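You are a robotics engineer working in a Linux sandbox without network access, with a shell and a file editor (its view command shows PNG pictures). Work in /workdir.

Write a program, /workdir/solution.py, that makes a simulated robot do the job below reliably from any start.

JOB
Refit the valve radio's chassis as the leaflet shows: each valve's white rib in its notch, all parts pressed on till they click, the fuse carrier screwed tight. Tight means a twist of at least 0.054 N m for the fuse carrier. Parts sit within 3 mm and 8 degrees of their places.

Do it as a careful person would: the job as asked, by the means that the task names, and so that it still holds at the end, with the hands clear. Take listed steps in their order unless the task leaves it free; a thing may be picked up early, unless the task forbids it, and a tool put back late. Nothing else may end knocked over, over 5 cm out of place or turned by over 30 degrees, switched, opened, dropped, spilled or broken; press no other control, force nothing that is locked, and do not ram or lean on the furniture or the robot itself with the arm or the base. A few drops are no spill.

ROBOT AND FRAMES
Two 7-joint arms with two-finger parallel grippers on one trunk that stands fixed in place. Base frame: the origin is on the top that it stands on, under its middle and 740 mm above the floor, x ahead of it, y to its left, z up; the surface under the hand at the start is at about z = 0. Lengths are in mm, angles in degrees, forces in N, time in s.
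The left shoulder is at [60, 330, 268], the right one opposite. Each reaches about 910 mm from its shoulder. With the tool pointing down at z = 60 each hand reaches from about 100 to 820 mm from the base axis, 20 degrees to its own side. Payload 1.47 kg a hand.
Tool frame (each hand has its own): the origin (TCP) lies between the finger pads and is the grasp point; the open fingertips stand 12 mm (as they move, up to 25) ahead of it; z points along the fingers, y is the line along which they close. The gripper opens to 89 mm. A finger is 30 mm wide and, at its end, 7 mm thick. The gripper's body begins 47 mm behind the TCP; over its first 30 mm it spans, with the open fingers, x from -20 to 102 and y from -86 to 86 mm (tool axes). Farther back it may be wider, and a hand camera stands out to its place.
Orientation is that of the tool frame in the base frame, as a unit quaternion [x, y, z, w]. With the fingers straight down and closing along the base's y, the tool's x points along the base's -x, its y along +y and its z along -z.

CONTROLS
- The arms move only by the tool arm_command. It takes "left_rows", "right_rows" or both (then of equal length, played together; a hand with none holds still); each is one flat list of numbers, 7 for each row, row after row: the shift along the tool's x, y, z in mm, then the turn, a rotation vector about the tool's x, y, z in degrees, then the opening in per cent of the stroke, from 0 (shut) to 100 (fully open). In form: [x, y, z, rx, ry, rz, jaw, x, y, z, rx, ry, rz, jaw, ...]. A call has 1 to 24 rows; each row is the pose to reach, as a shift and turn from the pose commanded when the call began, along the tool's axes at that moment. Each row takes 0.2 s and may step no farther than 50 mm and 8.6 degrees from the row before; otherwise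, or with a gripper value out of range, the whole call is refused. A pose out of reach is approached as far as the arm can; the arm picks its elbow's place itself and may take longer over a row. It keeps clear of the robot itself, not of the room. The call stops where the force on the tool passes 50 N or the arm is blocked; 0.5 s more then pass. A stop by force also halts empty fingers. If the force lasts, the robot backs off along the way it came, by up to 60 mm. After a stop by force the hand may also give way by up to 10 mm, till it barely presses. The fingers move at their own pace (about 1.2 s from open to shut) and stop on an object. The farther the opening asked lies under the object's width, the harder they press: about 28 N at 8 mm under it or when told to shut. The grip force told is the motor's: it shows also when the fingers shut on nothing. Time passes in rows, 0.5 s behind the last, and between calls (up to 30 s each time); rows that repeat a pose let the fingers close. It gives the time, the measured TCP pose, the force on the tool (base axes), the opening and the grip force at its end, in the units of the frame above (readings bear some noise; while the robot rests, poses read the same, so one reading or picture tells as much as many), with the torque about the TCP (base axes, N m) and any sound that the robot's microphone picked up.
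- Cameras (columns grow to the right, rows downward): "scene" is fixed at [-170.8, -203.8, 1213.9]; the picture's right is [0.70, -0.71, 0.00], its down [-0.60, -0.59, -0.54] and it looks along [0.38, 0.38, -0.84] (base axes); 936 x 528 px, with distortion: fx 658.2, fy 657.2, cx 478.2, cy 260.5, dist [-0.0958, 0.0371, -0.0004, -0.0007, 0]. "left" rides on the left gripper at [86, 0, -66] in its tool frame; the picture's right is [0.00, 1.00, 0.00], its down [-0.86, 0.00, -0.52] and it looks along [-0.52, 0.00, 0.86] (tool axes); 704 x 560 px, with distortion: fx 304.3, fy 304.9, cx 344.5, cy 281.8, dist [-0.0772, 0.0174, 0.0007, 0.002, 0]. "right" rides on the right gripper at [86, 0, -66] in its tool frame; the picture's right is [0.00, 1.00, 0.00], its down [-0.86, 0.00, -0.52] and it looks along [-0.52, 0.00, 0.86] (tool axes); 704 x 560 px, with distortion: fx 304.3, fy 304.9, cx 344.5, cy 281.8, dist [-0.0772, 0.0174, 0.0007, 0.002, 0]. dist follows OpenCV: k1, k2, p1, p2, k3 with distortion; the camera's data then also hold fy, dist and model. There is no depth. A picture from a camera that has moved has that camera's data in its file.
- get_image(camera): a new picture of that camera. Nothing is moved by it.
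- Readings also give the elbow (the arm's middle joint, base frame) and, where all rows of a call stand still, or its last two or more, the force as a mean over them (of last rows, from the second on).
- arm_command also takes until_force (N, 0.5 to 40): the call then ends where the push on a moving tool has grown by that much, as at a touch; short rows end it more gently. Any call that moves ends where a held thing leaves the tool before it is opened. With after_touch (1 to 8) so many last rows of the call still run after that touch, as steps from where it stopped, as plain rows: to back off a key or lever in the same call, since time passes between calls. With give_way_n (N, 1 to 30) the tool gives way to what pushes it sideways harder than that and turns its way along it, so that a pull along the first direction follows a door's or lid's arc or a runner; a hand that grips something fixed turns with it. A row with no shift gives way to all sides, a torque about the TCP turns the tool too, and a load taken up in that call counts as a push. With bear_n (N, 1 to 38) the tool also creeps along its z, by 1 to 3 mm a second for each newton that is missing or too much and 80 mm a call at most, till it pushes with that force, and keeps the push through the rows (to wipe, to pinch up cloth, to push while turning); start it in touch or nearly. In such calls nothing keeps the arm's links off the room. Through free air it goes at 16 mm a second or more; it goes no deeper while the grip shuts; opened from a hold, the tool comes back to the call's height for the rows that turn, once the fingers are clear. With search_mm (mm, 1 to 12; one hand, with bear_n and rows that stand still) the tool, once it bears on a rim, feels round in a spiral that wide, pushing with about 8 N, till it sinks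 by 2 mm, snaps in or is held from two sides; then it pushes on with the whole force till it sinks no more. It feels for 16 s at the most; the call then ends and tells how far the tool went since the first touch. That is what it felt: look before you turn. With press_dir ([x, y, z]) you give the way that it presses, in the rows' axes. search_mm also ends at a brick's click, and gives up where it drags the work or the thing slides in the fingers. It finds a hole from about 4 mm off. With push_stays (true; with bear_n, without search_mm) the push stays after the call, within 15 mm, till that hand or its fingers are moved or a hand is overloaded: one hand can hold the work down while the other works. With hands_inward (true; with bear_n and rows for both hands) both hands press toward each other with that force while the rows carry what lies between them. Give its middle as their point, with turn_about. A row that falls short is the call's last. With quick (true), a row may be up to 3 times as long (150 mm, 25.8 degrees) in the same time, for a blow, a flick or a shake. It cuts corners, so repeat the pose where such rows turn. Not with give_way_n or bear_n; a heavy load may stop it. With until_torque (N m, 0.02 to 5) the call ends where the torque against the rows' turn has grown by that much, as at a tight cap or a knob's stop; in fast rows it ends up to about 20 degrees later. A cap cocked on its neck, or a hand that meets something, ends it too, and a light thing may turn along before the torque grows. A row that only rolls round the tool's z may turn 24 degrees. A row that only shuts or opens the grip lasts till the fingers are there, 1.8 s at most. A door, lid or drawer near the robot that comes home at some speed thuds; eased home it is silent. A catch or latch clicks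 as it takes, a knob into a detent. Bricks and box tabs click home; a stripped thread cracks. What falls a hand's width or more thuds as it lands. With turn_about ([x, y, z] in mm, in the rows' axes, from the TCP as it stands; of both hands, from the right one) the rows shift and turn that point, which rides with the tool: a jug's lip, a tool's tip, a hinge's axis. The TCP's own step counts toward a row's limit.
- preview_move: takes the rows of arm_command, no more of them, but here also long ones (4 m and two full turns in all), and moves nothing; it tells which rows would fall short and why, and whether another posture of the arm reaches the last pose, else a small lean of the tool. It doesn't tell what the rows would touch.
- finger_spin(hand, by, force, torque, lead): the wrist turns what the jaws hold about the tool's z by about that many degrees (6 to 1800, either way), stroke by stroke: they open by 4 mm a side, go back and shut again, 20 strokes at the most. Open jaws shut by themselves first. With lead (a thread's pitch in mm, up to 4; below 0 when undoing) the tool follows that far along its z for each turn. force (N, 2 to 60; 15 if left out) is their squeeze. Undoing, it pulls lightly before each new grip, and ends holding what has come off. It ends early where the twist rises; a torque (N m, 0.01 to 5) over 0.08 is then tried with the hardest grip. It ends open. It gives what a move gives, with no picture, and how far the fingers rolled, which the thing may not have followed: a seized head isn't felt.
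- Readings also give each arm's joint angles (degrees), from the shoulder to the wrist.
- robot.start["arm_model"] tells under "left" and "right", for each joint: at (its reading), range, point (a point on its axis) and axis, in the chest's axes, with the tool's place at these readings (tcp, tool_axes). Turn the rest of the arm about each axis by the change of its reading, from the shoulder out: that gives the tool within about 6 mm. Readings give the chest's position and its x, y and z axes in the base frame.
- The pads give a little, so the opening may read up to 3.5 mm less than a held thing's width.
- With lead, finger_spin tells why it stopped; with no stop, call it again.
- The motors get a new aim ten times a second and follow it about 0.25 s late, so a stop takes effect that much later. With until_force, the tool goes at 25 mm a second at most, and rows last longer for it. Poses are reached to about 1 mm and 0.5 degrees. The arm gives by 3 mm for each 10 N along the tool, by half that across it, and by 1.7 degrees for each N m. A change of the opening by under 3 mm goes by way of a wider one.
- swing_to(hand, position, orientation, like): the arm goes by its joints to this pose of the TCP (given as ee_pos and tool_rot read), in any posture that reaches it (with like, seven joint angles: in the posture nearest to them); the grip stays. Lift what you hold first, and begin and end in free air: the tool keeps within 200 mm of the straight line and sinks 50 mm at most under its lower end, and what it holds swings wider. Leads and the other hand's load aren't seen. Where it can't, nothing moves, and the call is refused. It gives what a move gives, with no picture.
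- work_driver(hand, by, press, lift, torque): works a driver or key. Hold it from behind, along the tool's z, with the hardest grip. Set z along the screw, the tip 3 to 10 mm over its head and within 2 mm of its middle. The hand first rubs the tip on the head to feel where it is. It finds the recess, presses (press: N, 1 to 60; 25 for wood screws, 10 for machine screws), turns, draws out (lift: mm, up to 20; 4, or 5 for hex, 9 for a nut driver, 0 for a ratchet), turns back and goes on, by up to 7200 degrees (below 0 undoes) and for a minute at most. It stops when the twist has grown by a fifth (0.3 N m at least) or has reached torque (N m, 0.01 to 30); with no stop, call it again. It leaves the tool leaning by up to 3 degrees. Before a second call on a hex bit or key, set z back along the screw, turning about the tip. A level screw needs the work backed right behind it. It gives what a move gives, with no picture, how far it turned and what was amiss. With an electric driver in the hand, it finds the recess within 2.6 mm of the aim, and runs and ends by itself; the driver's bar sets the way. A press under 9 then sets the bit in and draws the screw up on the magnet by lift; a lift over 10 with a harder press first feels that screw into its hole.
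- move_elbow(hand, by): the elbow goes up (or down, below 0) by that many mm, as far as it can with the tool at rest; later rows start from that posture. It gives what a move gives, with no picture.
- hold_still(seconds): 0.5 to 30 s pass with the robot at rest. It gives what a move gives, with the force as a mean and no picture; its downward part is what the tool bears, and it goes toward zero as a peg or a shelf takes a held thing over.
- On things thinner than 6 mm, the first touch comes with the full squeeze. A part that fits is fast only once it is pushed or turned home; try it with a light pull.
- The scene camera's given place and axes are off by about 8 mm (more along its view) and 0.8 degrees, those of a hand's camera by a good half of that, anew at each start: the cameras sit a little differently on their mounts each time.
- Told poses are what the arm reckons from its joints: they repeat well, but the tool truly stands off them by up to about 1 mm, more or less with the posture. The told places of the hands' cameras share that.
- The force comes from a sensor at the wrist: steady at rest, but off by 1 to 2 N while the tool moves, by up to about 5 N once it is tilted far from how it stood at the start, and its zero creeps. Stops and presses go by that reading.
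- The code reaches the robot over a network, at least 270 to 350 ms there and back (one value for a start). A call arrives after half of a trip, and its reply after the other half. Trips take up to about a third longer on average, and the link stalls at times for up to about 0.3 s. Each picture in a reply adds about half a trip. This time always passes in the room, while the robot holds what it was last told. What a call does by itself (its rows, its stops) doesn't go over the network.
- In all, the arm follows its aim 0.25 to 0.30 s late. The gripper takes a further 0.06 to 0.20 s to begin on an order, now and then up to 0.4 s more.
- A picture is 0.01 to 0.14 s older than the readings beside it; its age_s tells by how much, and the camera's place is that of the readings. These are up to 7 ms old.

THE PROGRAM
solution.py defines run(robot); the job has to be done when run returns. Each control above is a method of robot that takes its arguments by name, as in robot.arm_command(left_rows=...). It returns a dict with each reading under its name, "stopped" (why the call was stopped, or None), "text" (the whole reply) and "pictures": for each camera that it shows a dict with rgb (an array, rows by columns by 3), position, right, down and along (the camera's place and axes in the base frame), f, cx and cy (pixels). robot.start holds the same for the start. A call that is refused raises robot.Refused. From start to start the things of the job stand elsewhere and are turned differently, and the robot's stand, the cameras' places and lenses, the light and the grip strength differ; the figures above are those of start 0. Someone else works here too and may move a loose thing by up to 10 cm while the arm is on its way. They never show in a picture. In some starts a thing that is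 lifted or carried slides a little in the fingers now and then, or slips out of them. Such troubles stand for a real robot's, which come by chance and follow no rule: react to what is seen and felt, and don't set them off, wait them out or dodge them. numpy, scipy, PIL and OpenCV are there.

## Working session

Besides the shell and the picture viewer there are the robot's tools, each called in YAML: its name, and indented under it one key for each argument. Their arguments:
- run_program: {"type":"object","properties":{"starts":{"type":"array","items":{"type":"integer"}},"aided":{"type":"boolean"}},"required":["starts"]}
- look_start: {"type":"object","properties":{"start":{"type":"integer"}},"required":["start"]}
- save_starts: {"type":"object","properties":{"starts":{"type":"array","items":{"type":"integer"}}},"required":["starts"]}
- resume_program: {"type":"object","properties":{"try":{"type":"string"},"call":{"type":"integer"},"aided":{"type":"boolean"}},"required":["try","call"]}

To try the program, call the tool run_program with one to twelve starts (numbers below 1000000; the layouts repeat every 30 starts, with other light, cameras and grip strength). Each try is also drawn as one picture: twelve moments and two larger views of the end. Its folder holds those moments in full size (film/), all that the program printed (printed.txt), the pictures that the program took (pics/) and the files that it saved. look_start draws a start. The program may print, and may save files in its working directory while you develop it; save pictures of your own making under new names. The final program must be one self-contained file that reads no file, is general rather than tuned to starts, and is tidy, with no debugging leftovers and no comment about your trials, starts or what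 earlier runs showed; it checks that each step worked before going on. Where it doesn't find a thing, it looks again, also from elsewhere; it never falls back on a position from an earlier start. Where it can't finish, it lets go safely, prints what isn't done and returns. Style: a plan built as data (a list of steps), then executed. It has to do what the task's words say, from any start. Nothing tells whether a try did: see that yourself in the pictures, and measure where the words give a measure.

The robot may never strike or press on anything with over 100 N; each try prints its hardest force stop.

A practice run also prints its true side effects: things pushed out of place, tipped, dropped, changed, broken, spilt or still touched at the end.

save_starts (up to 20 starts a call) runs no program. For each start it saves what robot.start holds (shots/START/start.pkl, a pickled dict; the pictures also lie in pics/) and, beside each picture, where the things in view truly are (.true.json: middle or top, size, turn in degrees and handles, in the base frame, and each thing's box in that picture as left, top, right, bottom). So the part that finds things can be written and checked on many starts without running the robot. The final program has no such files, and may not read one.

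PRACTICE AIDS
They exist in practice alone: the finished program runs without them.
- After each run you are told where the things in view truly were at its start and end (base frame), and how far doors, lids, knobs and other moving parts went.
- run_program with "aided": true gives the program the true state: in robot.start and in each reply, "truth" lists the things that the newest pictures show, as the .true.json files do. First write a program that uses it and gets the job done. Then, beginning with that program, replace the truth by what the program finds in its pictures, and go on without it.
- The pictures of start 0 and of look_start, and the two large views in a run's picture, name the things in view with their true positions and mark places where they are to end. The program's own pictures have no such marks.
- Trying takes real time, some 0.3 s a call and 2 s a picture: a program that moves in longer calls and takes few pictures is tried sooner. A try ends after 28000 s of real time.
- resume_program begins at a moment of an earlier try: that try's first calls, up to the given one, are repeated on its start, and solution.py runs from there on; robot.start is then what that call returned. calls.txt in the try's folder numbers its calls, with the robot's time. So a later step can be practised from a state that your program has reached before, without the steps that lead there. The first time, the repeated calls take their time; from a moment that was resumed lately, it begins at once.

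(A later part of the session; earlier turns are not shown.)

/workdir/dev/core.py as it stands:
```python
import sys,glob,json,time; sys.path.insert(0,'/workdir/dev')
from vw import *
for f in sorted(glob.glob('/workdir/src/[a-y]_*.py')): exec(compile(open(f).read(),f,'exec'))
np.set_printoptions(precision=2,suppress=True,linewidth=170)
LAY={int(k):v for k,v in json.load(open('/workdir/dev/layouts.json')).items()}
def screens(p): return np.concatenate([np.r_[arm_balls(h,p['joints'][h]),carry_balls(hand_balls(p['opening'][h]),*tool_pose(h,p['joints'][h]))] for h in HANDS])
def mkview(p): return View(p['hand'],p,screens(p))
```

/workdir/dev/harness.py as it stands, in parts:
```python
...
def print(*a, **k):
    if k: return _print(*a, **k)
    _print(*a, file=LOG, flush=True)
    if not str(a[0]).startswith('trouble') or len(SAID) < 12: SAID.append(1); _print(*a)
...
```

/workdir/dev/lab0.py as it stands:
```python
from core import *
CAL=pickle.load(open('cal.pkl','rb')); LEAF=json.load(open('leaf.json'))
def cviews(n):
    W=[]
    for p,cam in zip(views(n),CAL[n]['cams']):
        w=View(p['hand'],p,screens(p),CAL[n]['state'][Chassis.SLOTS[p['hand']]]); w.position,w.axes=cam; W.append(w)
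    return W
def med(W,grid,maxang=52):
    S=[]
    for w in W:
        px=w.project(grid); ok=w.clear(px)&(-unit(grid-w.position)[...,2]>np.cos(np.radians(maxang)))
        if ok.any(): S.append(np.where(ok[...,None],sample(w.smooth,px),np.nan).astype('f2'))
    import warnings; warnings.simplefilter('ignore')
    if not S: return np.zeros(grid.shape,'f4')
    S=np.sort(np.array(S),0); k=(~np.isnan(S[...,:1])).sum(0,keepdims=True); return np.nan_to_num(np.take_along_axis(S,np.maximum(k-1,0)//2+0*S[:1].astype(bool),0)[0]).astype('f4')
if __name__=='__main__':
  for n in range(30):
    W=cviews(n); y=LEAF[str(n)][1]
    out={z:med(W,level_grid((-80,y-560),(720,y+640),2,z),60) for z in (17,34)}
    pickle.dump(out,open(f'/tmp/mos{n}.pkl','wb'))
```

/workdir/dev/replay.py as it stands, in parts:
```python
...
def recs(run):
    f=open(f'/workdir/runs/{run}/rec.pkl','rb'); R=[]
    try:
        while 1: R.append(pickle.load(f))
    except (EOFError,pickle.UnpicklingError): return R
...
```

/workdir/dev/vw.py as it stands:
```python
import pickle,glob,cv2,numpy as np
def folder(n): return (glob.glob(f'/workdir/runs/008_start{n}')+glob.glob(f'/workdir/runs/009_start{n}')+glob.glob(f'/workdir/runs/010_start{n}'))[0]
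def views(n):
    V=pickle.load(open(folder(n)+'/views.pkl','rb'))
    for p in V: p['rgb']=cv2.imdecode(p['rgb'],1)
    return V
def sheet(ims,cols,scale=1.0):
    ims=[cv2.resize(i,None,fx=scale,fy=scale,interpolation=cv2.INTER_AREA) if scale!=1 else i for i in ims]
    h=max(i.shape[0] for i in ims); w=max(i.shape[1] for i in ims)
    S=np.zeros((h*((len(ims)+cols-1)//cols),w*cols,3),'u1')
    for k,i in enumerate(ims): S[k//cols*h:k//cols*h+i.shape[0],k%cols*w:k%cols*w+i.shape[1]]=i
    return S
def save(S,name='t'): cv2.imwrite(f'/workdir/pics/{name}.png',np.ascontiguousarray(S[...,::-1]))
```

```bash
cd /workdir; cat src/k_job.py; cat dev/harness.py dev/build.sh dev/lg.sh
```

```text
# ---------------------------------------------------------------- handling the parts

class Fitter:
    """Carries out the steps: picks a part up, brings it to its place, makes it fast and checks it."""

    SQUEEZE = 12        # how far under a part's width the fingers are told to close
    SLIDE = 26          # how far a part may have slid down between them

    def __init__(self, robot):
        self.robot, self.arms = robot, Arms(robot)
        self.bench = Bench(self.arms)
        self.planner = Planner(self.arms, self.bench)
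        self.scout = Scout(self.arms, self.bench, self.planner)
        self.hand = self.part = self.grip = self.way_up = None
        self.fast = False

    def held(self):
        return self.grip.part(self.part.kind, *self.arms.pose(self.hand))

    def hold(self, part, grip):
        """Note what the hand holds; the swings allow for its sliding."""
        self.clicked()
        self.part, self.grip, self.fast = part, grip, False
        self.arms.load[self.hand] = np.zeros((0, 4))
        if part:
            load = grip.part(part.kind, np.zeros(3), np.eye(3))
            self.arms.load[self.hand] = np.r_[load.balls(), load.balls()[:1] - np.r_[15 * load.axes[:, 2], 0]]

    def clicked(self):
        """Whether the held part has clicked home; a pop that is not its own is that of a part beside it."""
        while self.arms.sounds:
            sound, balls = self.arms.sounds.pop(0)
            if sound == "snap":
                self.fast = self.part is not None
            elif sound == "pop" and self.fast:
                self.fast = False
            elif sound == "pop":
                self.bench.loosen(balls)
        return self.fast

    def check_grip(self):
        if self.arms.opening(self.hand) < self.arms.jaw[self.hand] + 2.5:
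            name = self.part.kind.name
            self.hold(None, None)
            raise Trouble(f"the {name} has slipped out of the fingers")

    def hover(self, position, stop):
        """Swing to the stop above a tool position."""
        self.scout.go(self.hand, stop.joints)
        self.way_up = position[2] + stop.lift[2], stop.lift

    def rise(self):
        """Back into free air, the way the hand came down."""
        if self.way_up is not None:
            (level, lift), position = self.way_up, self.arms.aim[self.hand][0]
            self.way_up = None
            if position[2] < level - 2:
                self.arms.move(self.hand, position + lift * (level - position[2]) / lift[2], step=20)
        self.clicked()

    def let_go(self, place):
        """Open the fingers; the part counts as loose in that place till it is known to be fast."""
        self.bench.loose.append(Thing(place.kind, place.foot, place.axes, 3, 2, misfits=self.part.misfits))
        opening = self.grip.width + 2 * FINGER_ROOM
        self.hold(None, None)
        self.arms.move(self.hand, jaw=opening)

    def close_in(self, thing, grip, stop):
        """Bring the open fingers round a loose part, looking at it from above and again from near."""
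        arms, bench, planned = self.arms, self.bench, grip.tool(thing)
        thing.failed.append((self.hand, planned[1]))
        self.hover(planned[0], stop)
        arms.move(self.hand, jaw=grip.width + 2 * FINGER_ROOM, dwell=2)
        tips = carry_balls(hand_balls(grip.width), *planned)[len(BODY_BALLS):] @ (0, 0, 1, -1)
        near = min(thing.prism().top - tips.min() + 8, stop.lift[2])
        for height, pace in ((near, {"step": 15, "dwell": 1}), (0, {"step": 4, "until_force": 4})):
            plain, shown = bench.look(self.hand).support(thing)
            if thing.seen != bench.looks and (height or thing not in bench.loose or plain * (1 - shown) > 0.2):
                thing.trust -= 1
                raise Trouble(f"the {thing.kind.name} is not seen where it was")
            position, axes = grip.tool(thing)
            if (length(position - planned[0]) > 12 or length(spin_of(axes.T @ planned[1])) > 20
                    or tool_gap(carry_balls(squeezed(grip.width), position, axes), bench.obstacles(but=thing)) < -1):
                thing.failed.pop()
                raise Trouble(f"things round the {thing.kind.name} are not as they were")
            if arms.move(self.hand, position + height * stop.lift / stop.lift[2], axes, **pace):
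                raise Trouble(f"the hand does not get down to the {thing.kind.name}")

    def pick(self, thing, hand, grip, stop):
        """Grip a loose part and lift it."""
        arms, self.hand = self.arms, hand
        self.close_in(thing, grip, stop)
        position = (arms.pose(hand)[0] - thing.foot) @ thing.axes
        position -= grip.axes[:, 1] * (position @ grip.axes[:, 1])
        arms.move(hand, jaw=grip.width - self.SQUEEZE)
        if not -4 < (closed := arms.opening(hand)) - grip.width < 2.5:
            arms.move(hand, jaw=grip.width + 2 * FINGER_ROOM)
            raise Trouble(f"the fingers closed to {closed} mm, not on the {thing.kind.name}")
        self.bench.loose.remove(thing)
        self.hold(thing, grip._replace(position=position))
        self.fast = True    # a part taken from its socket may pop as it comes up
        self.rise()
        self.fast = False
        self.check_grip()

    def bring(self, target, stop):
        """Carry the held part over a target and look at that."""
        self.hover(self.grip.tool(target)[0], stop)
        self.check_grip()
        return self.bench.look(self.hand, self.held())

    def lower(self, target, entry):
        """Let the held part down on a target till it touches."""
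        position, axes = self.grip.tool(target)
        stopped = (self.arms.move(self.hand, position + (entry + 4) * UP, axes, step=5, until_force=4)
                   or self.arms.move(self.hand, position - 18 * UP, axes, step=2.5, until_force=4))
        self.check_grip()
        if stopped == FELL_SHORT or self.short_of(target) > entry + self.SLIDE:
            raise Trouble(f"the {target.kind.name} does not get down to its place")

    def short_of(self, target):
        return self.held().foot[2] - target.foot[2]

    def set_down(self, near):
        """Stand the held part on a free spot that the given hand reaches well, or else back where it was."""
        part = self.part
        spots = [spot for spot in self.planner.spots(self.hand, near) if length(spot - part.foot) > 40]
        for spot in spots[:12] + [part.foot * (1, 1, 0)] + self.planner.spots(self.hand, self.hand)[:12]:
            way = self.planner.putting(self.hand, self.grip, Thing(part.kind, spot, np.eye(3)), np.arange(0, 360, 15))
            if way is None or not self.scout.can_go(self.hand, way[1].joints):
                continue
            target = way[0]
            self.bring(*way)
            if self.planner.clearance(self.grip.turned([0]), target, UP[None]) > 0:
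                self.lower(target, 4)
                self.let_go(target)
                self.rise()
                self.bench.look(self.hand)
                return
        raise Trouble(f"there is no free spot for the {part.kind.name}")

    def fit(self, step, turned, stop):
        """Bring the held part over its place, make it fast there, and check it in a picture."""
        bench, yaw = self.bench, bearing(turned.axes[:, 0]) - self.bench.chassis.yaw
        sighting = self.bring(turned, stop)
        if sighting.chassis_due > 100 and not sighting.chassis_found:
            self.rise()
            self.scout.find_chassis([])
            raise Trouble("the chassis was not seen where it had been")
        target = Thing(step.kind, sighting.as_told(bench.chassis.place(step.seat)), turn(2, bench.chassis.yaw + yaw))
        self.lower(target, step.kind.entry)
        if not step.finish(self, target):
            self.part.misfits.append(step)
            self.rise()
            return
        bench.loose = [thing for thing in bench.loose if not thing.overlaps(target)]
        bench.fitted.append(step)
        self.rise()
        plain, shown = bench.look(self.hand).support(bench.seated(step))
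        if plain > 0.5 and shown < 0.3 and step in bench.fitted:
            bench.fitted.remove(step)
            raise Trouble(f"the {step.kind.name} is not seen in its place")

    def feel(self, force):
        """Bear down, feeling round for the socket."""
        down = -self.arms.aim[self.hand][1][2]
        self.arms.move(self.hand, dwell=3, bear_n=force, press_dir=down.tolist(), search_mm=3)
        self.check_grip()

    def press(self, target):
        """Work a part into its socket till it clicks, and let go."""
        touch = self.short_of(target)
        for force in (8, 10, 12):
            if not self.clicked():
                self.feel(force)
        if self.clicked():
            self.let_go(target)
        elif target.kind.keyed or self.short_of(target) > max(touch - 3, 3) or not self.press_top(target):
            raise Trouble(f"the {target.kind.name} does not click home")
        return True

    def press_top(self, target):
        """Let go of a part that sticks in its socket and push on its top with shut fingers; tells whether it clicked."""
        arms, hand, way_up = self.arms, self.hand, self.way_up
        tips = carry_balls(hand_balls(0), np.zeros(3), arms.aim[hand][1])
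        tip = tips[tips[:, 2] < tips[:, 2].min() + 1].mean(0)
        top = target.foot + (target.kind.height + tip[3]) * UP - tip[:3]
        self.let_go(target)
        self.rise()
        self.way_up = way_up
        arms.move(hand, jaw=0)
        arms.move(hand, top + (target.kind.entry + 3) * UP, step=5, until_force=4)
        for force in (12, 22):
            arms.move(hand, top - 10 * UP, step=1.5, until_force=force)
            if any(sound == "snap" for sound, _ in arms.sounds):
                return True
        return False

    def cover(self, target):
        """Slip a can over a valve and let go if it clicks; each can clicks in just one of the places."""
        fitted = len(self.bench.fitted)
        for force in (6, 8, 8):
            if not self.clicked() and self.short_of(target) > 2.5:
                self.feel(force)
        if not self.clicked() and self.short_of(target) <= 2.5:
            self.arms.move(self.hand, self.arms.aim[self.hand][0] - 6 * UP, step=1.5, until_force=7)
        clicked = self.clicked()
        if len(self.bench.fitted) < fitted:
            raise Trouble("the valve under the can has come loose")
        if clicked:
            self.let_go(target)
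        elif self.short_of(target) > 2.5:
            raise Trouble(f"the {target.kind.name} does not go down over its valve")
        return clicked

    def screw(self, target):
        """Drop the carrier into its holder and turn it till it is tight."""
        arms, hand = self.arms, self.hand
        for force in (6, 6):
            if self.short_of(target) > 4.5:
                self.feel(force)
        if self.short_of(target) > 4.5:
            raise Trouble(f"the {target.kind.name} does not enter its holder")
        tight = False
        for _ in range(4):
            arms.note(hand, self.robot.finger_spin(hand=hand, by=360, force=22, torque=0.09, lead=1.0))
            arms.aim[hand] = arms.pose(hand)
            tight = "rose to the torque" in arms.reply["text"]
            if tight or arms.reply["stopped"]:
                break
        self.let_go(target)
        if not tight:
            raise Trouble(f"the {target.kind.name} does not get tight")
        return True

    def fetch(self, places):
        """Get a part for one of these like places into a hand that can fit it, or do one thing toward that."""
        planner, kind = self.planner, places[0].kind
        stock = self.scout.find(kind, len(places))
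        if not stock:
            raise Trouble(f"no {kind.name} is to be seen")
        for thing in stock:
            if all(step in thing.misfits for step in places):
                thing.misfits.clear()
        pitches = (0,) if places[0].finish is Fitter.screw else PITCHES
        for thing in stock:
            if thing.standing and (not kind.keyed or self.scout.find_rib(thing)):
                target = self.bench.seated(next(step for step in places if step not in thing.misfits))
                if way := planner.fetching(thing, target, pitches, self.scout.busy):
                    return self.pick(thing, *way)
        if stock[0] not in self.bench.loose:
            return None
        for group in (lambda: stock, lambda: planner.hindrances(stock[0], self.scout.busy)):
            for thing in group():
                if way := planner.shifting(thing, self.scout.busy):
                    self.pick(thing, *way)
                    return self.set_down(self.nearer(places[0]))
        raise Trouble(f"no hand can get at the {kind.name}")

    def nearer(self, step):
        return min(HANDS, key=lambda hand: length(self.bench.chassis.place(step.seat) - SHOULDER[hand]))

    def advance(self, places):
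        """One go at filling one of these like places."""
        if self.part:
            self.set_down(self.nearer(places[0]))
        self.fetch(places)
        for step in places:
            if self.part and step not in self.part.misfits:
                way = self.planner.putting(self.hand, self.grip, self.bench.seated(step), like_turns(step.kind))
                if way:
                    self.fit(step, *way)

    def wind_up(self):
        """Put down what is still held and take both hands away."""
        self.rise()
        if self.part:
            self.set_down(self.hand)
        for hand in HANDS:
            self.scout.park(hand)


# ================================================================ DEV HARNESS
import os, pickle, time
np.set_printoptions(precision=1, suppress=True, linewidth=200, floatmode='fixed')
LOG = open('log.txt', 'w'); REC = open('rec.pkl', 'wb')
def log(*a): print(*a, file=LOG, flush=True)
_print = print
def print(*a, **k):
    if k: return _print(*a, **k)
    _print(*a, file=LOG, flush=True)
    if not str(a[0]).startswith('trouble') or len(SAID) < 12: SAID.append(1); _print(*a)
SAID = []
class Spy:
    def __init__(s, r): s.r = r; s.start = r.start; s.Refused = r.Refused; s.n = 0; s.truth = r.start.get('truth'); s.t = 0
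    def __getattr__(s, name):
        def f(**kw):
            try: o = getattr(s.r, name)(**kw)
            except s.r.Refused as e: log('   REFUSED', name, str(e)[:150]); s.n += REFUSALS_COUNT; raise
            s.n += 1
            if name == 'get_image': s.truth = o.get('truth'); s.pic = {k: v for k, v in o['pictures'][kw['camera']].items() if k != 'rgb'}; return o
            h = kw.get('hand') or ('left' if 'left_rows' in kw else 'right'); s.t = o['time']
            ex = [l[:400 if name == 'finger_spin' else 110].replace('tool went since the first touch', 'went') for l in o['text'].split('\n') if l and not re.match(r'(time|left_|right_|chest|head pan|(left|right) joints allow|stopped in|truth)', l)]
            rows = kw.get(h + '_rows')
            log('  ', s.n, name[:5], h[0], o['time'], {k: v for k, v in kw.items() if not k.endswith('rows') and k not in ('position', 'orientation', 'like', 'hand', 'press_dir')} or '', np.array(o[h + '_ee_pos']), 'F', np.array(o[h + '_wrist_force']), 'M', *o[h + '_moment'], 'o', o[h + '_opening'], o[h + '_finger_force'], re.sub(r'.*hand\): ', '', o['stopped'] or '').replace('the force on the tool changed by as much as was asked', 'TOUCH')[:150 if name == 'finger_spin' else 40], *ex)
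            return o
        return f
REFUSALS_COUNT = 1; MOVES = []
def truths(spy):
    T = spy.truth; T = (T['things'] if isinstance(T, dict) else T) or []
    return T
def true_near(spy, kind, middle):
    c = [t for t in truths(spy) if kind.name.endswith(t['name'].replace(' wave', ''))]
    return min(c, key=lambda t: length(np.array(t['centre']) - middle)) if c else None
def describe(spy, thing, frame=np.eye(3)):
    t = true_near(spy, thing.kind, thing.middle)
    if t is None: return 'no truth'
    y = '' if not thing.kind.symmetry else 'yaw %.1f' % wrap(t['yaw'] - 90 * (thing.kind.symmetry == 1) - bearing(thing.axes[:, 0]), 360 / thing.kind.symmetry)
    return '%s %s tilt %s' % ((np.array(t['centre']) - thing.middle) @ frame, y, t.get('tilt'))
def instrument(F):
    spy, b = F.robot, F.bench; look = b.look; F.target = None
    def look2(hand, *a, **k):
        t0 = time.process_time(); s = look(hand, *a, **k); A = F.arms; extra = ''; R = A.pose(hand)[1]; R = turn(2, bearing(R[:, 1]) - 90)
        if F.part: extra = 'held true-est(tool) ' + describe(spy, F.held(), R)
        elif F.target is not None: extra = 'target true-est ' + describe(spy, F.target, R) + ' doubt %.1f trust %.1f%s' % (F.target.doubt, F.target.trust, '' if F.target.seen == b.looks else ' UNSEEN')
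        log('  ', spy.n, 'look', hand[0], 'chassis %d/%d' % (s.chassis_found, s.chassis_due), s.as_told(b.chassis.place((0, 0, 45))) - b.chassis.place((0, 0, 45)) if s.chassis_found else '', extra, 'cpu %.1f' % (time.process_time() - t0))
        pickle.dump(dict(call=spy.n, hand=hand, pic=spy.pic, truth=truths(spy), joints={h: A.joints(h) for h in HANDS}, opening={h: A.opening(h) for h in HANDS}, tcp=A.pose(hand), eye=s.true_eye, told_eye=(s.view.position, s.view.axes), found=s.chassis_found, state=b.chassis.state.copy(), leaflet=b.leaflet,
                         fitted=[(KINDS.index(st.kind), st.seat) for st in b.fitted], held=F.part and (KINDS.index(F.part.kind), F.held().foot, F.held().axes), loose=[(KINDS.index(t.kind), t.foot, t.axes, t.trust, t.doubt, t.seen == b.looks) for t in b.loose], phase=F.phase), REC); REC.flush()
        return s
    b.look = look2; F.phase = 'survey'; mv = F.arms.move
    def move(hand, position=None, axes=None, **k):
        r = mv(hand, position, axes, **k)
        if position is not None and not r: MOVES.append((spy.n, hand, F.phase, F.arms.aim[hand], F.arms.pose(hand), F.arms.joints(hand), k))
        return r
    F.arms.move = move
    def wrapm(name, before):
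        m = getattr(F, name)
        def g(*a, **k):
            F.phase = name; before(*a, **k)
            try: return m(*a, **k)
            finally: F.target = None; F.phase = 'other'
        setattr(F, name, g)
    def bp(thing, hand, grip, stop): F.target = thing; log('== pick', thing.kind.name, hand, thing.foot, 'pitch %.0f' % np.degrees(np.arccos(min(1, -grip.axes[2, 2]))), 'cost %.0f' % stop.cost, 'standing' if thing.standing else 'LYING')
    def bf(step, *a): F.target = b.seated(step); log('== fit', step.kind.name, F.target.foot, 'tcp z %.1f' % F.grip.tool(F.target)[0][2])
    wrapm('pick', bp); wrapm('fit', bf); wrapm('set_down', lambda *a: log('== set down'))
    sv = F.scout.survey
    def survey():
        sv(); log('SURVEY', spy.t, 'chassis', b.chassis.state[12:], 'leaflet', np.array(b.leaflet), 'edges', b.edges, b.edge_found, 'stock', ''.join(str(len(b.stock(k))) for k in KINDS), 'cpu %.0f' % time.process_time())
    F.scout.survey = survey
_execute = execute
def execute(fitter):
    for _ in range(3):
        _execute(fitter)
        if not open_steps(fitter): break
        step = open_steps(fitter)[0]; print('GIVEN UP', step.kind.name, step.seat); PLAN.remove(step)
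_loosen = Bench.loosen
def _loosen2(self, balls):
    before = list(self.fitted); _loosen(self, balls); print('POP', [s.kind.name for s in before if s not in self.fitted])
Bench.loosen = _loosen2
_init, _run = Fitter.__init__, run
def _init2(self, robot): _init(self, robot); instrument(self)
Fitter.__init__ = _init2
def run(robot):
    spy = Spy(robot)
    try: _run(spy)
    finally: print('time', spy.t, 'cpu %.0f' % time.process_time()); log('END', spy.t); pickle.dump(MOVES, open('moves.pkl', 'wb'))
#!/bin/bash
# build.sh [dev extra.py]
cd /workdir; cat src/[a-y]_*.py > solution.py
if [ "$1" = dev ]; then cat dev/harness.py $2 >> solution.py; fi
python3 -m py_compile solution.py && wc -c solution.py
#!/bin/bash
# lg.sh run pattern before after [maxcount]
grep -m${5:-1} -B$3 -A$4 -- "$2" /workdir/runs/$1/log.txt | sed 's/ M [-0-9. ]* o / o /; s/true-est//; s/; the commanded pose.*th//; s/it sank and bears again, or is held from/SANK/; s/ cpu [0-9.]*//; s/until_force/uf/; s/  */ /g' | cut -c1-${W:-170}
```

```bash
cd /workdir; W=220 dev/lg.sh 021_start94 "REFUSED" 14 30 1; grep -c REFUSED runs/021_*/log.txt; grep -c REFUSED runs/020_*/log.txt
```

```text
 345 swing l 805.3 [396.2 349.3 170.4] F [ 0.7 -0.3 -0.9] o 38.3 0.1 
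 346 look l chassis 57/81 [-0.2 0.2 0.8] 
 347 swing l 809.3 [367.3 382.6 157.7] F [ 0.3 -0.3 -0.2] o 38.3 0.1 
 348 look l chassis 43/73 [-0.5 0.3 -0.8] 
== pick red valve left [407.8 410.2 0.0] pitch 30 cost 46 standing
 349 swing l 815.0 [401.3 408.1 188.8] F [ 0.6 -0.7 0.1] o 38.3 0.1 
 350 arm_c l 816.5 [401.2 408.1 188.6] F [ 0.6 -0.5 0.3] o 38.3 0.2 
 351 look l chassis 81/94 [-0.3 0.0 -0.3] target [-0.2 1.0 0.0] yaw 0.0 tilt 0 doubt 0.8 trust 4.0
 352 arm_c l 819.6 [402.2 408.4 111.5] F [ 0.7 -0.5 0.7] o 38.3 0.1 
 353 look l chassis 53/64 [ 0.0 0.1 -0.1] target [-0.4 0.7 0.0] yaw 0.0 tilt 0 doubt 0.5 trust 4.0
 354 arm_c l 824.1 {'uf': 4} [402.1 408.8 56.8] F [ 0.7 -0.5 0.4] o 38.3 0.0 
 355 arm_c l 825.7 [402.2 408.8 57.1] F [ 0.8 -0.5 0.8] o 28.7 27.2 
 356 arm_c l 828.0 [401.7 408.5 188.8] F [ 0.9 -0.5 -0.1] o 28.7 27.6 
== fit red valve [312.0 309.9 44.9] tcp z 101.7
 REFUSED swing_to it found no way there; nothing moved
 358 swing l 830.6 [481.5 413.4 607.7] F [ 3.0 -0.1 -1.0] o 28.7 28.4 
 REFUSED swing_to it found no way there; nothing moved
 360 swing l 833.5 [480.8 311.1 821.3] F [ 3.5 0.8 -1.6] o 28.7 28.0 
 REFUSED swing_to it found no way there; nothing moved
 REFUSED swing_to it found no way there; nothing moved
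 REFUSED swing_to it found no way there; nothing moved
 364 swing l 836.8 [461.9 456.1 821.5] F [ 3.6 1.2 -1.9] o 28.7 27.9 
 REFUSED swing_to it found no way there; nothing moved
trouble: the left arm finds no clear way
== set down
 366 swing l 842.3 [462.9 185.3 305.0] F [-0.2 -0.5 0.1] o 28.7 27.9 
 367 swing l 844.5 [ 300.0 -157.3 188.9] F [ 0.6 -0.2 -1.2] o 28.7 28.1 
 368 look l chassis 70/79 [-0.6 -0.1 0.3] held (tool) [ 0.4 0.9 -0.1] yaw -0.1 tilt 0
 369 arm_c l 851.1 {'uf': 4} [ 300.8 -157.4 69.8] F [ 0.7 -0.2 -1.1] o 28.7 28.3 
 370 arm_c l 852.2 {'uf': 4} [ 300.6 -156.8 65.6] F [ 0.7 -0.3 -1.1] o 28.7 28.4 
 371 arm_c l 854.3 {'uf': 4} [ 300.1 -157.5 57.0] F [0.0 0.0 0.0] o 28.7 27.6 TOUCH
 372 arm_c l 855.7 [ 300.1 -157.5 56.9] F [ 0.3 -0.5 -0.7] o 38.3 0.0 
 373 arm_c l 858.0 [ 300.1 -156.9 187.9] F [ 0.3 -0.2 -1.3] o 38.3 0.0 
 374 look l chassis 72/79 [-0.5 0.2 0.4] 
 375 swing l 864.3 [ 301.9 -199.0 156.5] F [ 0.3 0.0 -0.9] o 38.3 0.0 
 376 look l chassis 83/99 [ 0.7 -0.3 -0.6] 
== pick red valve left [ 300.8 -149.2 0.0] pitch 30 cost 14 standing
 377 swing l 868.4 [ 300.6 -156.4 188.9] F [ 0.3 0.1 -1.0] o 38.3 0.0 
 378 arm_c l 869.9 [ 300.7 -156.9 188.8] F [ 0.6 -0.3 -0.6] o 38.3 0.1 
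 379 look l chassis 102/125 [ 0.4 -0.2 -0.2] target [-1.4 -0.4 0.0] yaw 0.9 tilt 0 doubt 0.7 trust 4.0
 380 arm_c l 873.0 [ 300.3 -156.8 111.6] F [ 0.4 -0.4 -0.9] o 38.3 0.0 
 381 look l chassis 54/71 [ 0.1 -0.2 -0.7] target [-1.4 -0.5 0.0] yaw 1.1 tilt 0 doubt 0.9 trust 4.0
 382 arm_c l 877.6 {'uf': 4} [ 300.3 -157.4 56.4] F [ 0.5 -0.1 -0.9] o 38.3 0.1 
 383 arm_c l 879.2 [ 300.3 -157.4 56.7] F [ 0.6 -0.1 -0.6] o 28.7 27.8 
 384 arm_c l 881.5 [ 300.3 -157.1 187.8] F [ 0.2 -0.3 -1.6] o 28.7 28.2 
runs/021_start101/log.txt:0
runs/021_start121/log.txt:0
runs/021_start128/log.txt:0
runs/021_start130/log.txt:0
runs/021_start132/log.txt:0
runs/021_start140/log.txt:0
runs/021_start141/log.txt:0
runs/021_start144/log.txt:0
runs/021_start90/log.txt:0
runs/021_start94/log.txt:282
runs/021_start95/log.txt:0
runs/021_start97/log.txt:0grep: runs/020_*/log.txt: No such file or directory
```

```bash
cd /workdir; head -c 1500 runs/021_start94/calls.txt; echo; cat dev/replay.py; ls dev; cat dev/mock1.py
```

```text
1 1.7 s swing_to
2 4.1 s swing_to
3 8.5 s swing_to
4 8.9 s get_image
5 12.3 s swing_to
6 12.7 s get_image
7 15.9 s swing_to
8 19.4 s swing_to
9 22.8 s swing_to
10 24.3 s swing_to
11 24.6 s get_image
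12 32.6 s swing_to
13 32.9 s get_image
14 38.2 s swing_to
15 38.6 s get_image
16 44.3 s swing_to
17 44.6 s get_image
18 47.1 s swing_to
19 47.5 s get_image
20 50.3 s swing_to
21 53.5 s swing_to
22 56.7 s swing_to
23 59.0 s swing_to
24 59.4 s get_image
25 62.3 s swing_to
26 64.3 s swing_to
27 64.7 s get_image
28 70.6 s swing_to
29 74.2 s swing_to
30 74.5 s get_image
31 78.3 s swing_to
32 78.7 s get_image
33 82.2 s swing_to
34 82.6 s get_image
35 87.0 s swing_to
36 89.5 s swing_to
37 89.8 s get_image
38 93.6 s swing_to
39 93.9 s get_image
40 98.3 s swing_to
41 101.7 s swing_to
42 102.1 s get_image
43 107.5 s swing_to
44 107.8 s get_image
45 112.2 s swing_to
46 114.0 s swing_to
47 114.4 s get_image
48 118.6 s swing_to
49 120.9 s swing_to
50 121.2 s get_image
51 125.8 s swing_to
52 130.0 s swing_to
53 132.6 s swing_to
54 135.1 s swing_to
55 135.5 s get_image
56 139.7 s swing_to
57 141.9 s arm_command
58 142.3 s get_image
59 146.0 s arm_command
60 146.3 s get_image
61 149.4 s arm_command
62 150.9 s arm_command
63 153.2 s arm_command
64 155.6 s swing_to
65 157.2 s swing_to
66 157.6 s get_image
67 163.1 s arm_command
68 165.0 s arm_command
69 167.6 s arm_command
70 169.1 s arm_command
71 171.0 s arm_command
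72 171.3 s get_image
73 175.2 s swing_to
74 177.4 s arm_command
75 177.8 s get_im
import sys; sys.path.insert(0,'/workdir/dev')
from core import *
import pickle
def recs(run):
    f=open(f'/workdir/runs/{run}/rec.pkl','rb'); R=[]
    try:
        while 1: R.append(pickle.load(f))
    except (EOFError,pickle.UnpicklingError): return R
_IDX={}
def picture(run,r):
    if run not in _IDX: _IDX[run]=[(f,np.array(json.load(open(f))['position'])) for f in sorted(glob.glob(f'/workdir/runs/{run}/pics/*_*t.json'))]
    c=[f for f,p in _IDX[run] if f.endswith(r['hand']+'.json') and length(p-r['pic']['position'])<.09]
    if c: return cv2.imread(min(c,key=lambda f:abs(int(os.path.basename(f).split('_')[0])-r['call']))[:-5]+'.png')[...,::-1].copy()
import os
LAYERS=unpack_network()
def tnear(r,k,p,lim=15):
    c=[t for t in r['truth'] if k.name.endswith(t['name'].replace(' wave','')) and length(np.array(t['centre'])-p)<lim]
    return c[0] if c else None
def replay(run,want):
    R=recs(run); C=Chassis(); C.guess(*R[0]['state'][[12,13,15]]); B=Bench.__new__(Bench); B.chassis=C; B.leaflet=R[0]['leaflet']; B.edges=np.array([900,1200])
    for r in R:
        rgb=picture(run,r)
        if rgb is None: continue
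        B.fitted=[Step(KINDS[k],s,None) for k,s in r['fitted']]; pic={**r['pic'],'rgb':rgb,'position':r['tcp'][0]+r['tcp'][1]@(86.4,0,-66.3)}
        v=View(r['hand'],pic,screens(r),C.mount(r['hand'])); C.fit(v,B.built()); v.correct(C.mount(r['hand']))
        if want(r):
            loose=[Thing(KINDS[k],f,A) for k,f,A,*_ in r['loose']]; held=Thing(KINDS[r['held'][0]],*r['held'][1:]) if r['held'] else None
            yield r,B,Sighting(v,LAYERS,B.screens(),loose+[B.seated(s) for s in B.fitted]+[held]*bool(held)),loose,held
ba.py
ba8.pkl
build.sh
cal.pkl
core.py
drift.py
e1.py
e2.py
e3.py
e4.py
ed.py
exp.sh
exp_head.py
fitc.py
fits.py
harness.py
kin.py
lab0.py
lab1.py
lab2.py
lab3.py
labels.py
lay.py
layouts.json
leaf.json
leaf.pkl
leaf.py
leaf2.py
lg.sh
lib0.py
mock0.py
mock1.py
net.py
orth.py
ov.py
packnet.py
parts.json
rec.py
replay.py
room.json
s1.py
t1.py
t10.py
t11.py
t12.py
t13.py
t14.py
t15.py
t16.py
t17.py
t18.py
t2.py
t20.py
t21.py
t22.py
t23.py
t24.py
t25.py
t26.py
t27.py
t28.py
t29.py
t3.py
t30.py
t31.py
t32.py
t33.py
t34.py
t35.py
t4.py
t5.py
t6.py
t7.py
t8.py
t9.py
vw.py
w1.pkl
w2.pkl
w3.pkl
w4.pkl
x_data.py
"""kinematic mock with true things: feasibility of the plan on all layouts"""
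from labels import *
class Mock:
    class Refused(Exception): pass
    def __init__(s,n):
        s.start=pickle.load(open(f'/workdir/shots/{n}/start.pkl','rb')); s.q={h:np.array(s.start[h+'_joint angles']) for h in HANDS}; s.t=0; s.ns=0; s.op={h:88.8 for h in HANDS}; s.job=None
    def rep(s,text=''):
        r={'text':text,'stopped':None,'time':s.t}
        for h in HANDS:
            p,R=tool_pose(h,s.q[h]); r.update({h+'_ee_pos':p,h+'_tool_rot':Rotation.from_matrix(R).as_quat(),h+'_joint angles':s.q[h],h+'_opening':s.op[h],h+'_wrist_force':[0,0,0],h+'_moment':[0,0,0]})
        return r
    def swing_to(s,hand,position,orientation,like): s.t+=swing_time(s.q[hand],np.array(like)); s.q[hand]=np.array(like); s.ns+=1; return s.rep()
    def finger_spin(s,**k): s.t+=8; return s.rep('rose to the torque')
    def arm_command(s,**k):
        h='left' if 'left_rows' in k else 'right'; rows=np.reshape(k[h+'_rows'],(-1,7)); s.t+=.85+.2*len(rows); p,R=tool_pose(h,s.q[h])
        stop=None; text=''; d=R@rows[-1,:3]
        if k.get('until_force') and s.job.part and s.floor is not None:
            gap=s.job.held().foot[2]-s.floor
            if gap+d[2]<0: d=d*gap/-d[2]; stop='touch'; text='heard: snap'
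        if length(d)>1e-6:
            q=glide(h,s.q[h],d)[-1]
            if np.isnan(q).any(): print('   glide fails',p.round(),d.round())
            else: s.q[h]=q
        o=rows[-1,6]*.888
        if abs(s.op[h]-o-12)>.01: s.op[h]=o+12 if abs(s.op[h]-o-22)<.01 and s.job.way_up is not None and length(rows[-1,:3])<1e-6 and len(rows)==1 else o
        return {**s.rep(text),'stopped':stop}
def fake(job,n):
    b=job.bench; b.chassis.state=CAL[n]['state'].copy(); r=ROOM[str(n)]; b.leaflet=r['leaf']; b.edges=np.array([r['back'],r['edge']]); b.edge_found=True; b.covered[:]=1
    b.loose=[Thing(k,f,A,1,3) for k,f,A in static_things(n)]
    class S:
        chassis_found=chassis_due=100
        support=staticmethod(lambda t:(1,1))
        as_told=staticmethod(lambda p:p)
    def look(hand,held=None):
        b.looks+=1; job.robot.t+=.6
        for t in b.loose: t.seen=b.looks
        return S
    b.look=look; job.scout.find_rib=lambda t:True
def trial(n,change=None,plan=None):
    t=time.time(); m=Mock(n); job=m.job=Fitter(m); fake(job,n); log=[]; pick=job.pick; sd=job.set_down; lower=job.lower; m.floor=None
    job.scout.find=lambda kind,count:job.bench.stock(kind)[:count]
    def p2(th,h,g,st): log.append(h[0]+('%d'%round(np.degrees(np.arccos(-g.axes[2,2].clip(-1,1)))) if g.axes[2,2]>-.99 else '')); return pick(th,h,g,st)
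    def s2(near): log.append('<'+job.part.kind.name.split()[-2]+'>'); return sd(near)
    def l2(target,entry): m.floor=target.foot[2]; return lower(target,entry)
    job.pick=p2; job.set_down=s2; job.lower=l2
    if change: change(job)
    execute(job); attempt(job,job.wind_up)
    print(n,len(job.bench.fitted),'cpu %.0f sim %.0f swings %d'%(time.time()-t,m.t,m.ns),' '.join(log),flush=True)
    return job
if __name__=='__main__':
  PATIENCE=5; execute.__globals__['PATIENCE']=5
  for n in map(int,sys.argv[1:]): trial(n)
```

```bash
cd /workdir/dev; cat core.py; sed -n 1,60p labels.py | cut -c1-200; cat > t36.py <<'E'
from replay import *
R=recs('021_start94')
for r in R:
    if 350<=r['call']<=420:
        print(r['call'],r['phase'],r['tcp'][0].round(),r['joints']['left'].round(),r['joints']['right'].round(), r['tcp'][1][:,2].round(2), r['tcp'][1][:,0].round(2))
print(R[-1]['state'][12:],R[-1]['leaflet'])
E
python3 t36.py; grep -n "^== \|trouble" ../runs/021_start94/log.txt | sed -n 28,70p | cut -c1-150
```

```text
import sys,glob,json,time; sys.path.insert(0,'/workdir/dev')
from vw import *
for f in sorted(glob.glob('/workdir/src/[a-y]_*.py')): exec(compile(open(f).read(),f,'exec'))
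np.set_printoptions(precision=2,suppress=True,linewidth=170)
LAY={int(k):v for k,v in json.load(open('/workdir/dev/layouts.json')).items()}
def screens(p): return np.concatenate([np.r_[arm_balls(h,p['joints'][h]),carry_balls(hand_balls(p['opening'][h]),*tool_pose(h,p['joints'][h]))] for h in HANDS])
def mkview(p): return View(p['hand'],p,screens(p))
from lab0 import *
import os
ROOM=json.load(open('/workdir/dev/room.json')); PARTS=json.load(open('/workdir/dev/parts.json'))
def kind_of(name):
    name=name.replace(' wave','')
    return [k for k in KINDS if k.name.endswith(name)][0]
def truth_pose(t):
    k=kind_of(t['name']); c=np.array(t['centre'],float)
    A=turn(2,t['yaw']-(90 if k.symmetry==1 else 0))
    return k,c-A[:,2]*k.height/2,A
def box_hit(eye,P,c,yaw,lo,hi):
    R=turn(2,yaw) if np.isscalar(yaw) else yaw; o=(eye-c)@R; d=(P-eye)@R; d[abs(d)<1e-9]=1e-9; a=(np.array(lo)-o)/d; b=(np.array(hi)-o)/d
    tn=np.minimum(a,b).max(-1); tf=np.maximum(a,b).min(-1); return (tn<tf)&(tn<1-1.5/length(d))&(tf>0)
RIB=((11.5,-2,0),(15.2,2,17))
def render(w,things,chs,leaf,balls,tool,stubs=(),weights=None):
    """things: (kind,foot,axes,hide_below). labels: class, height, ignore"""
    H,Wd=w.rgb.shape[:2]; cls=np.zeros((H,Wd),'u1'); hgt=np.zeros((H,Wd),'u1'); ign=np.zeros((H,Wd),'u1'); zb=np.full((H,Wd),1e9,'f4'); cen=[]; rib=np.zeros((H,Wd),bool); inst=np.full((H,Wd),-1)
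    for ti,(k,foot,A,*rest) in enumerate(things):
        R=k.rings(32)@A.T+foot; loc=(R.reshape(-1,3)-w.position)@w.axes
        if (loc[:,2]<.35*length(loc)).any(): continue
        px=w.project(R); lo=np.maximum(px.min((0,1)).astype(int)-10,0); hi=np.minimum(px.max((0,1)).astype(int)+11,(Wd,H))
        if (hi<=lo).any(): continue
        m=np.zeros(((hi-lo)[::-1]*4),'u1'); q=((px-lo+.5)*4-.5)*16
        for a,b in zip(q,q[1:]): cv2.fillConvexPoly(m,cv2.convexHull(np.r_[a,b].round().astype('i4')),255,8,4)
        m=cv2.resize(m,None,fx=.25,fy=.25,interpolation=cv2.INTER_AREA)>150; mr=np.zeros_like(m)
        if k.symmetry==1:
            q=((w.project(np.array(list(itertools.product(*zip(*RIB))))@A.T+foot)-lo+.5)*4-.5)*16; mr=np.zeros(((hi-lo)[::-1]*4),'u1'); cv2.fillConvexPoly(mr,cv2.convexHull(q.round().astype('i4')),255
        r,c=np.nonzero(m|mr); body,onrib=m[r,c],mr[r,c]
        if not len(r): continue
        r+=lo[1]; c+=lo[0]; d=w.rays(np.c_[c,r]); mid=foot+A[:,2]*k.height/2; rad=np.hypot(k.height/2,np.hypot(k.radius,k.breadth))+1
        ts=(length(mid-w.position)+np.arange(-rad,rad,1.)).astype('f4'); X=((w.position-foot)@A).astype('f4')+(d@A).astype('f4')[:,None]*ts[:,None]
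        pz,pr=np.array(k.profile).T; rr=np.interp(X[...,2],pz,pr)
        out=np.maximum(abs(X[...,0])-rr,abs(X[...,1])-k.breadth) if k.breadth else np.hypot(X[...,0],X[...,1])-rr
        out=np.maximum(out,abs(X[...,2]-k.height/2)-k.height/2); i=(out<=np.maximum(out.min(1,keepdims=True),0)).argmax(1); t=ts[i]; z=X[np.arange(len(i)),i,2]; P=w.position+d*t[:,None]
        if onrib.any(): onrib&=~body|box_hit(w.position,P+d*1.5,foot,A,*RIB)
        occ=box_hit(w.position,P,chs[:3],chs[3],(-174.5,-107,0),(174.5,107,44.5))|box_hit(w.position,P,chs[:3],chs[3],(89,51,0),(167,101,81))|box_hit(w.position,P,np.zeros(3),0,(-110,-30,88),(70,30,10
        if rest and rest[0]: occ|=rest[0](P,z)
        L=turn(2,leaf[2]); o=(w.position-[leaf[0],leaf[1],0])@L; e=(P-w.position)@L; nrm=np.array([267,0,-152.]); s=-(o@nrm)/(e@nrm); Q=o+e*s[:,None]; occ|=(s>0)&(s<1)&(abs(Q[:,1])<210)&(Q[:,2]>0)&(Q[
        may=box_hit(w.position,P,np.array([leaf[0],leaf[1],0]),leaf[2],(100,-200,0),(200,200,170))
        for c0,rr0,top in stubs:
            if length((c0-foot)[:2])>6 and length((c0-foot)[:2])<250:
                occ|=box_hit(w.position,P,c0,0,(-.72*rr0,-.72*rr0,0),(.72*rr0,.72*rr0,top-2)); may|=box_hit(w.position,P,c0,0,(-rr0,-rr0,0),(rr0,rr0,top))
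        B=balls[:,:3]-w.position; al=d@B.T; ds=np.sqrt(np.maximum((B*B).sum(1)-al**2,0)); front=(al>balls[:,3])&(al<t[:,None]); big=balls[:,3]>16
        occ|=(front&(ds<balls[:,3]-np.where(big,12,.5))).any(1); may|=(front&(ds<balls[:,3]+np.where(big,6,2))).any(1)
        if tool:
            tp,tA,op=tool; tip=fingertip(op)
            for sg in (1,-1):
                F=tA*[1,sg,1]; occ|=box_hit(w.position,P,tp,F,(-14.3,op/2+.5,tip-50),(14.3,op/2+7,tip-.7)); may|=box_hit(w.position,P,tp,F,(-15.7,op/2+.5,tip-50),(15.7,op/2+14,tip+.7))
        if not tool or length(mid-tool[0])>45: may|=w.robot_depth[r,c]<np.minimum(t,135)
        ok=~occ&(t<zb[r,c]); rib[r[ok],c[ok]]=onrib[ok]; ok&=body; r,c=r[ok],c[ok]; inst[r,c]=ti; zb[r,c]=t[ok]; cls[r,c]=KINDS.index(k)+1; hgt[r,c]=(z[ok]/k.height).clip(0,1)*255; ign[r,c]=may[ok]|(l
        if (~ign[r,c].astype(bool)).sum()>30: cen.append((c.mean(),r.mean(),KINDS.index(k),weights[ti] if weights else 1,w.focal[0]/length(mid-w.position)))
    render.inst=inst; return np.dstack([cls,hgt,np.where(ign>0,0,1+rib+2*(10*w.focal[0]/zb).round().clip(0,120)).astype('u1')]),cen
MASTB=np.array([(0,0,25,48)]+[(-5-.23*(z-105),0,z,17.1) for z in range(60,800,14)],float)
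def label_balls(p):
    B=screens(p); own=length(B[:,:3]-p['tcp'][0])<70
    return B[~(own&(B[:,3]<5))]
def pack(w,lab,cen,n): return dict(jpg=cv2.imencode('.jpg',w.rgb[...,::-1],[1,96,cv2.IMWRITE_JPEG_SAMPLING_FACTOR,cv2.IMWRITE_JPEG_SAMPLING_FACTOR_444])[1],lab=cv2.imencode('.png',lab)[1],cen=cen,n=n,
def overlay(rgb,lab):
    im=(rgb*1.3).clip(0,255).astype('u1'); e=cv2.morphologyEx(lab[...,0],cv2.MORPH_GRADIENT,np.ones((2,2)))>0; im[e]=(0,255,0); im[lab[...,2]==0]=(255,0,255); im[cv2.morphologyEx(((lab[...,2]>0)&(lab[
def static_things(n):
351 pick [401. 408. 189.] [-14. -41.   2. 170.  -2.  21.   5.] [ -75.  -20.    0.  110.    0.   90. -100.] [ 0.48  0.13 -0.87] [0.84 0.24 0.5 ]
353 pick [402. 408. 112.] [-17. -22.   4. 175.  -3.  -3.   6.] [ -75.  -20.    0.  110.    0.   90. -100.] [ 0.48  0.13 -0.87] [0.83 0.24 0.5 ]
368 set_down [ 300. -157.  189.] [ 68.  43.   1.  61. -11. 104. 159.] [ -75.  -20.    0.  110.    0.   90. -100.] [ 0.    0.5  -0.86] [-0.    0.86  0.5 ]
374 set_down [ 300. -157.  188.] [ 69.  43.  -0.  62. -11. 104. 159.] [ -75.  -20.    0.  110.    0.   90. -100.] [ 0.    0.5  -0.87] [-0.    0.87  0.5 ]
376 other [ 302. -199.  156.] [ 70.  61.   0.  35. -10. 112. -20.] [ -75.  -20.    0.  110.    0.   90. -100.] [-0.02  0.5  -0.87] [ 0.03 -0.87 -0.5 ]
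379 pick [ 301. -157.  189.] [ 71.  43.  -4.  61.  -9. 104. -23.] [ -75.  -20.    0.  110.    0.   90. -100.] [ 0.    0.5  -0.87] [-0.01 -0.87 -0.5 ]
381 pick [ 300. -157.  112.] [ 71.  46.  -3.  70.  -9.  93. -21.] [ -75.  -20.    0.  110.    0.   90. -100.] [ 0.01  0.5  -0.86] [-0.02 -0.86 -0.5 ]
397 set_down [ 247. -182.  188.] [61. 34. -0. 78. 21. 91. 42.] [ -75.  -20.    0.  110.   -0.   90. -100.] [-0.48  0.13 -0.87] [ 0.84 -0.23 -0.5 ]
403 set_down [ 248. -182.  188.] [59. 34.  2. 78. 20. 90. 42.] [ -75.  -20.    0.  110.   -0.   90. -100.] [-0.48  0.13 -0.87] [ 0.84 -0.22 -0.5 ]
406 pick [ 248. -182.  188.] [61. 35. -0. 75. 20. 93. 39.] [ -75.  -20.    0.  110.   -0.   90. -100.] [-0.47  0.16 -0.87] [ 0.82 -0.27 -0.5 ]
408 pick [ 247. -182.  112.] [61. 39.  0. 81. 20. 83. 36.] [ -75.  -20.    0.  110.   -0.   90. -100.] [-0.47  0.16 -0.87] [ 0.82 -0.27 -0.5 ]
[304.56 174.07  -0.19 271.92] [np.float64(466.0), np.float64(199.0), np.float64(0.0)]
311:== set down
330:== pick blue valve right [ 301.5 -151.0    0.0] pitch 0 cost 13 standing
339:== fit blue valve [320.2  70.0  44.9] tcp z 97.6
355:== pick gold valve left [ 63.7 196.8   0.0] pitch 30 cost 14 standing
365:== fit gold valve [316.1 189.8  44.9] tcp z 101.4
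379:== pick red valve left [407.8 410.2   0.0] pitch 30 cost 46 standing
388:== fit red valve [312.0 309.9  44.9] tcp z 101.7
398:trouble: the left arm finds no clear way
399:== set down
411:== pick red valve left [ 300.8 -149.2    0.0] pitch 30 cost 14 standing
420:== fit red valve [312.0 309.8  44.9] tcp z 101.3
431:trouble: the left arm finds no clear way
432:== set down
442:== pick red valve left [ 240.8 -179.8    0.0] pitch 30 cost 14 standing
451:== fit red valve [312.0 309.8  44.9] tcp z 101.1
463:trouble: the left arm finds no clear way
464:== set down
487:== pick red valve left [ 301.0 -150.7    0.0] pitch 30 cost 13 standing
499:== fit red valve [312.0 309.7  44.9] tcp z 101.5
511:trouble: the left arm finds no clear way
512:== set down
522:== pick red valve left [ 240.4 -179.3    0.0] pitch 30 cost 16 standing
531:== fit red valve [312.0 309.6  44.9] tcp z 100.7
543:trouble: the left arm finds no clear way
544:== set down
555:== pick red valve left [ 298.7 -148.4    0.0] pitch 30 cost 10 standing
564:== fit red valve [312.0 309.5  44.8] tcp z 101.3
575:trouble: the left arm finds no clear way
576:== set down
588:== pick red valve left [ 239.3 -180.1    0.0] pitch 30 cost 14 standing
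597:== fit red valve [312.0 309.5  44.8] tcp z 101.3
608:trouble: the left arm finds no clear way
609:== set down
621:== pick red valve left [ 299.0 -148.7    0.0] pitch 30 cost 10 standing
630:== fit red valve [312.0 309.4  44.8] tcp z 101.1
641:trouble: the left arm finds no clear way
642:== set down
657:== pick red valve left [ 237.7 -179.8    0.0] pitch 30 cost 19 standing
669:== fit red valve [312.0 309.4  44.8] tcp z 100.9
680:trouble: the left arm finds no clear way
681:== set down
694:trouble: the left arm finds no clear way
695:== set down
```

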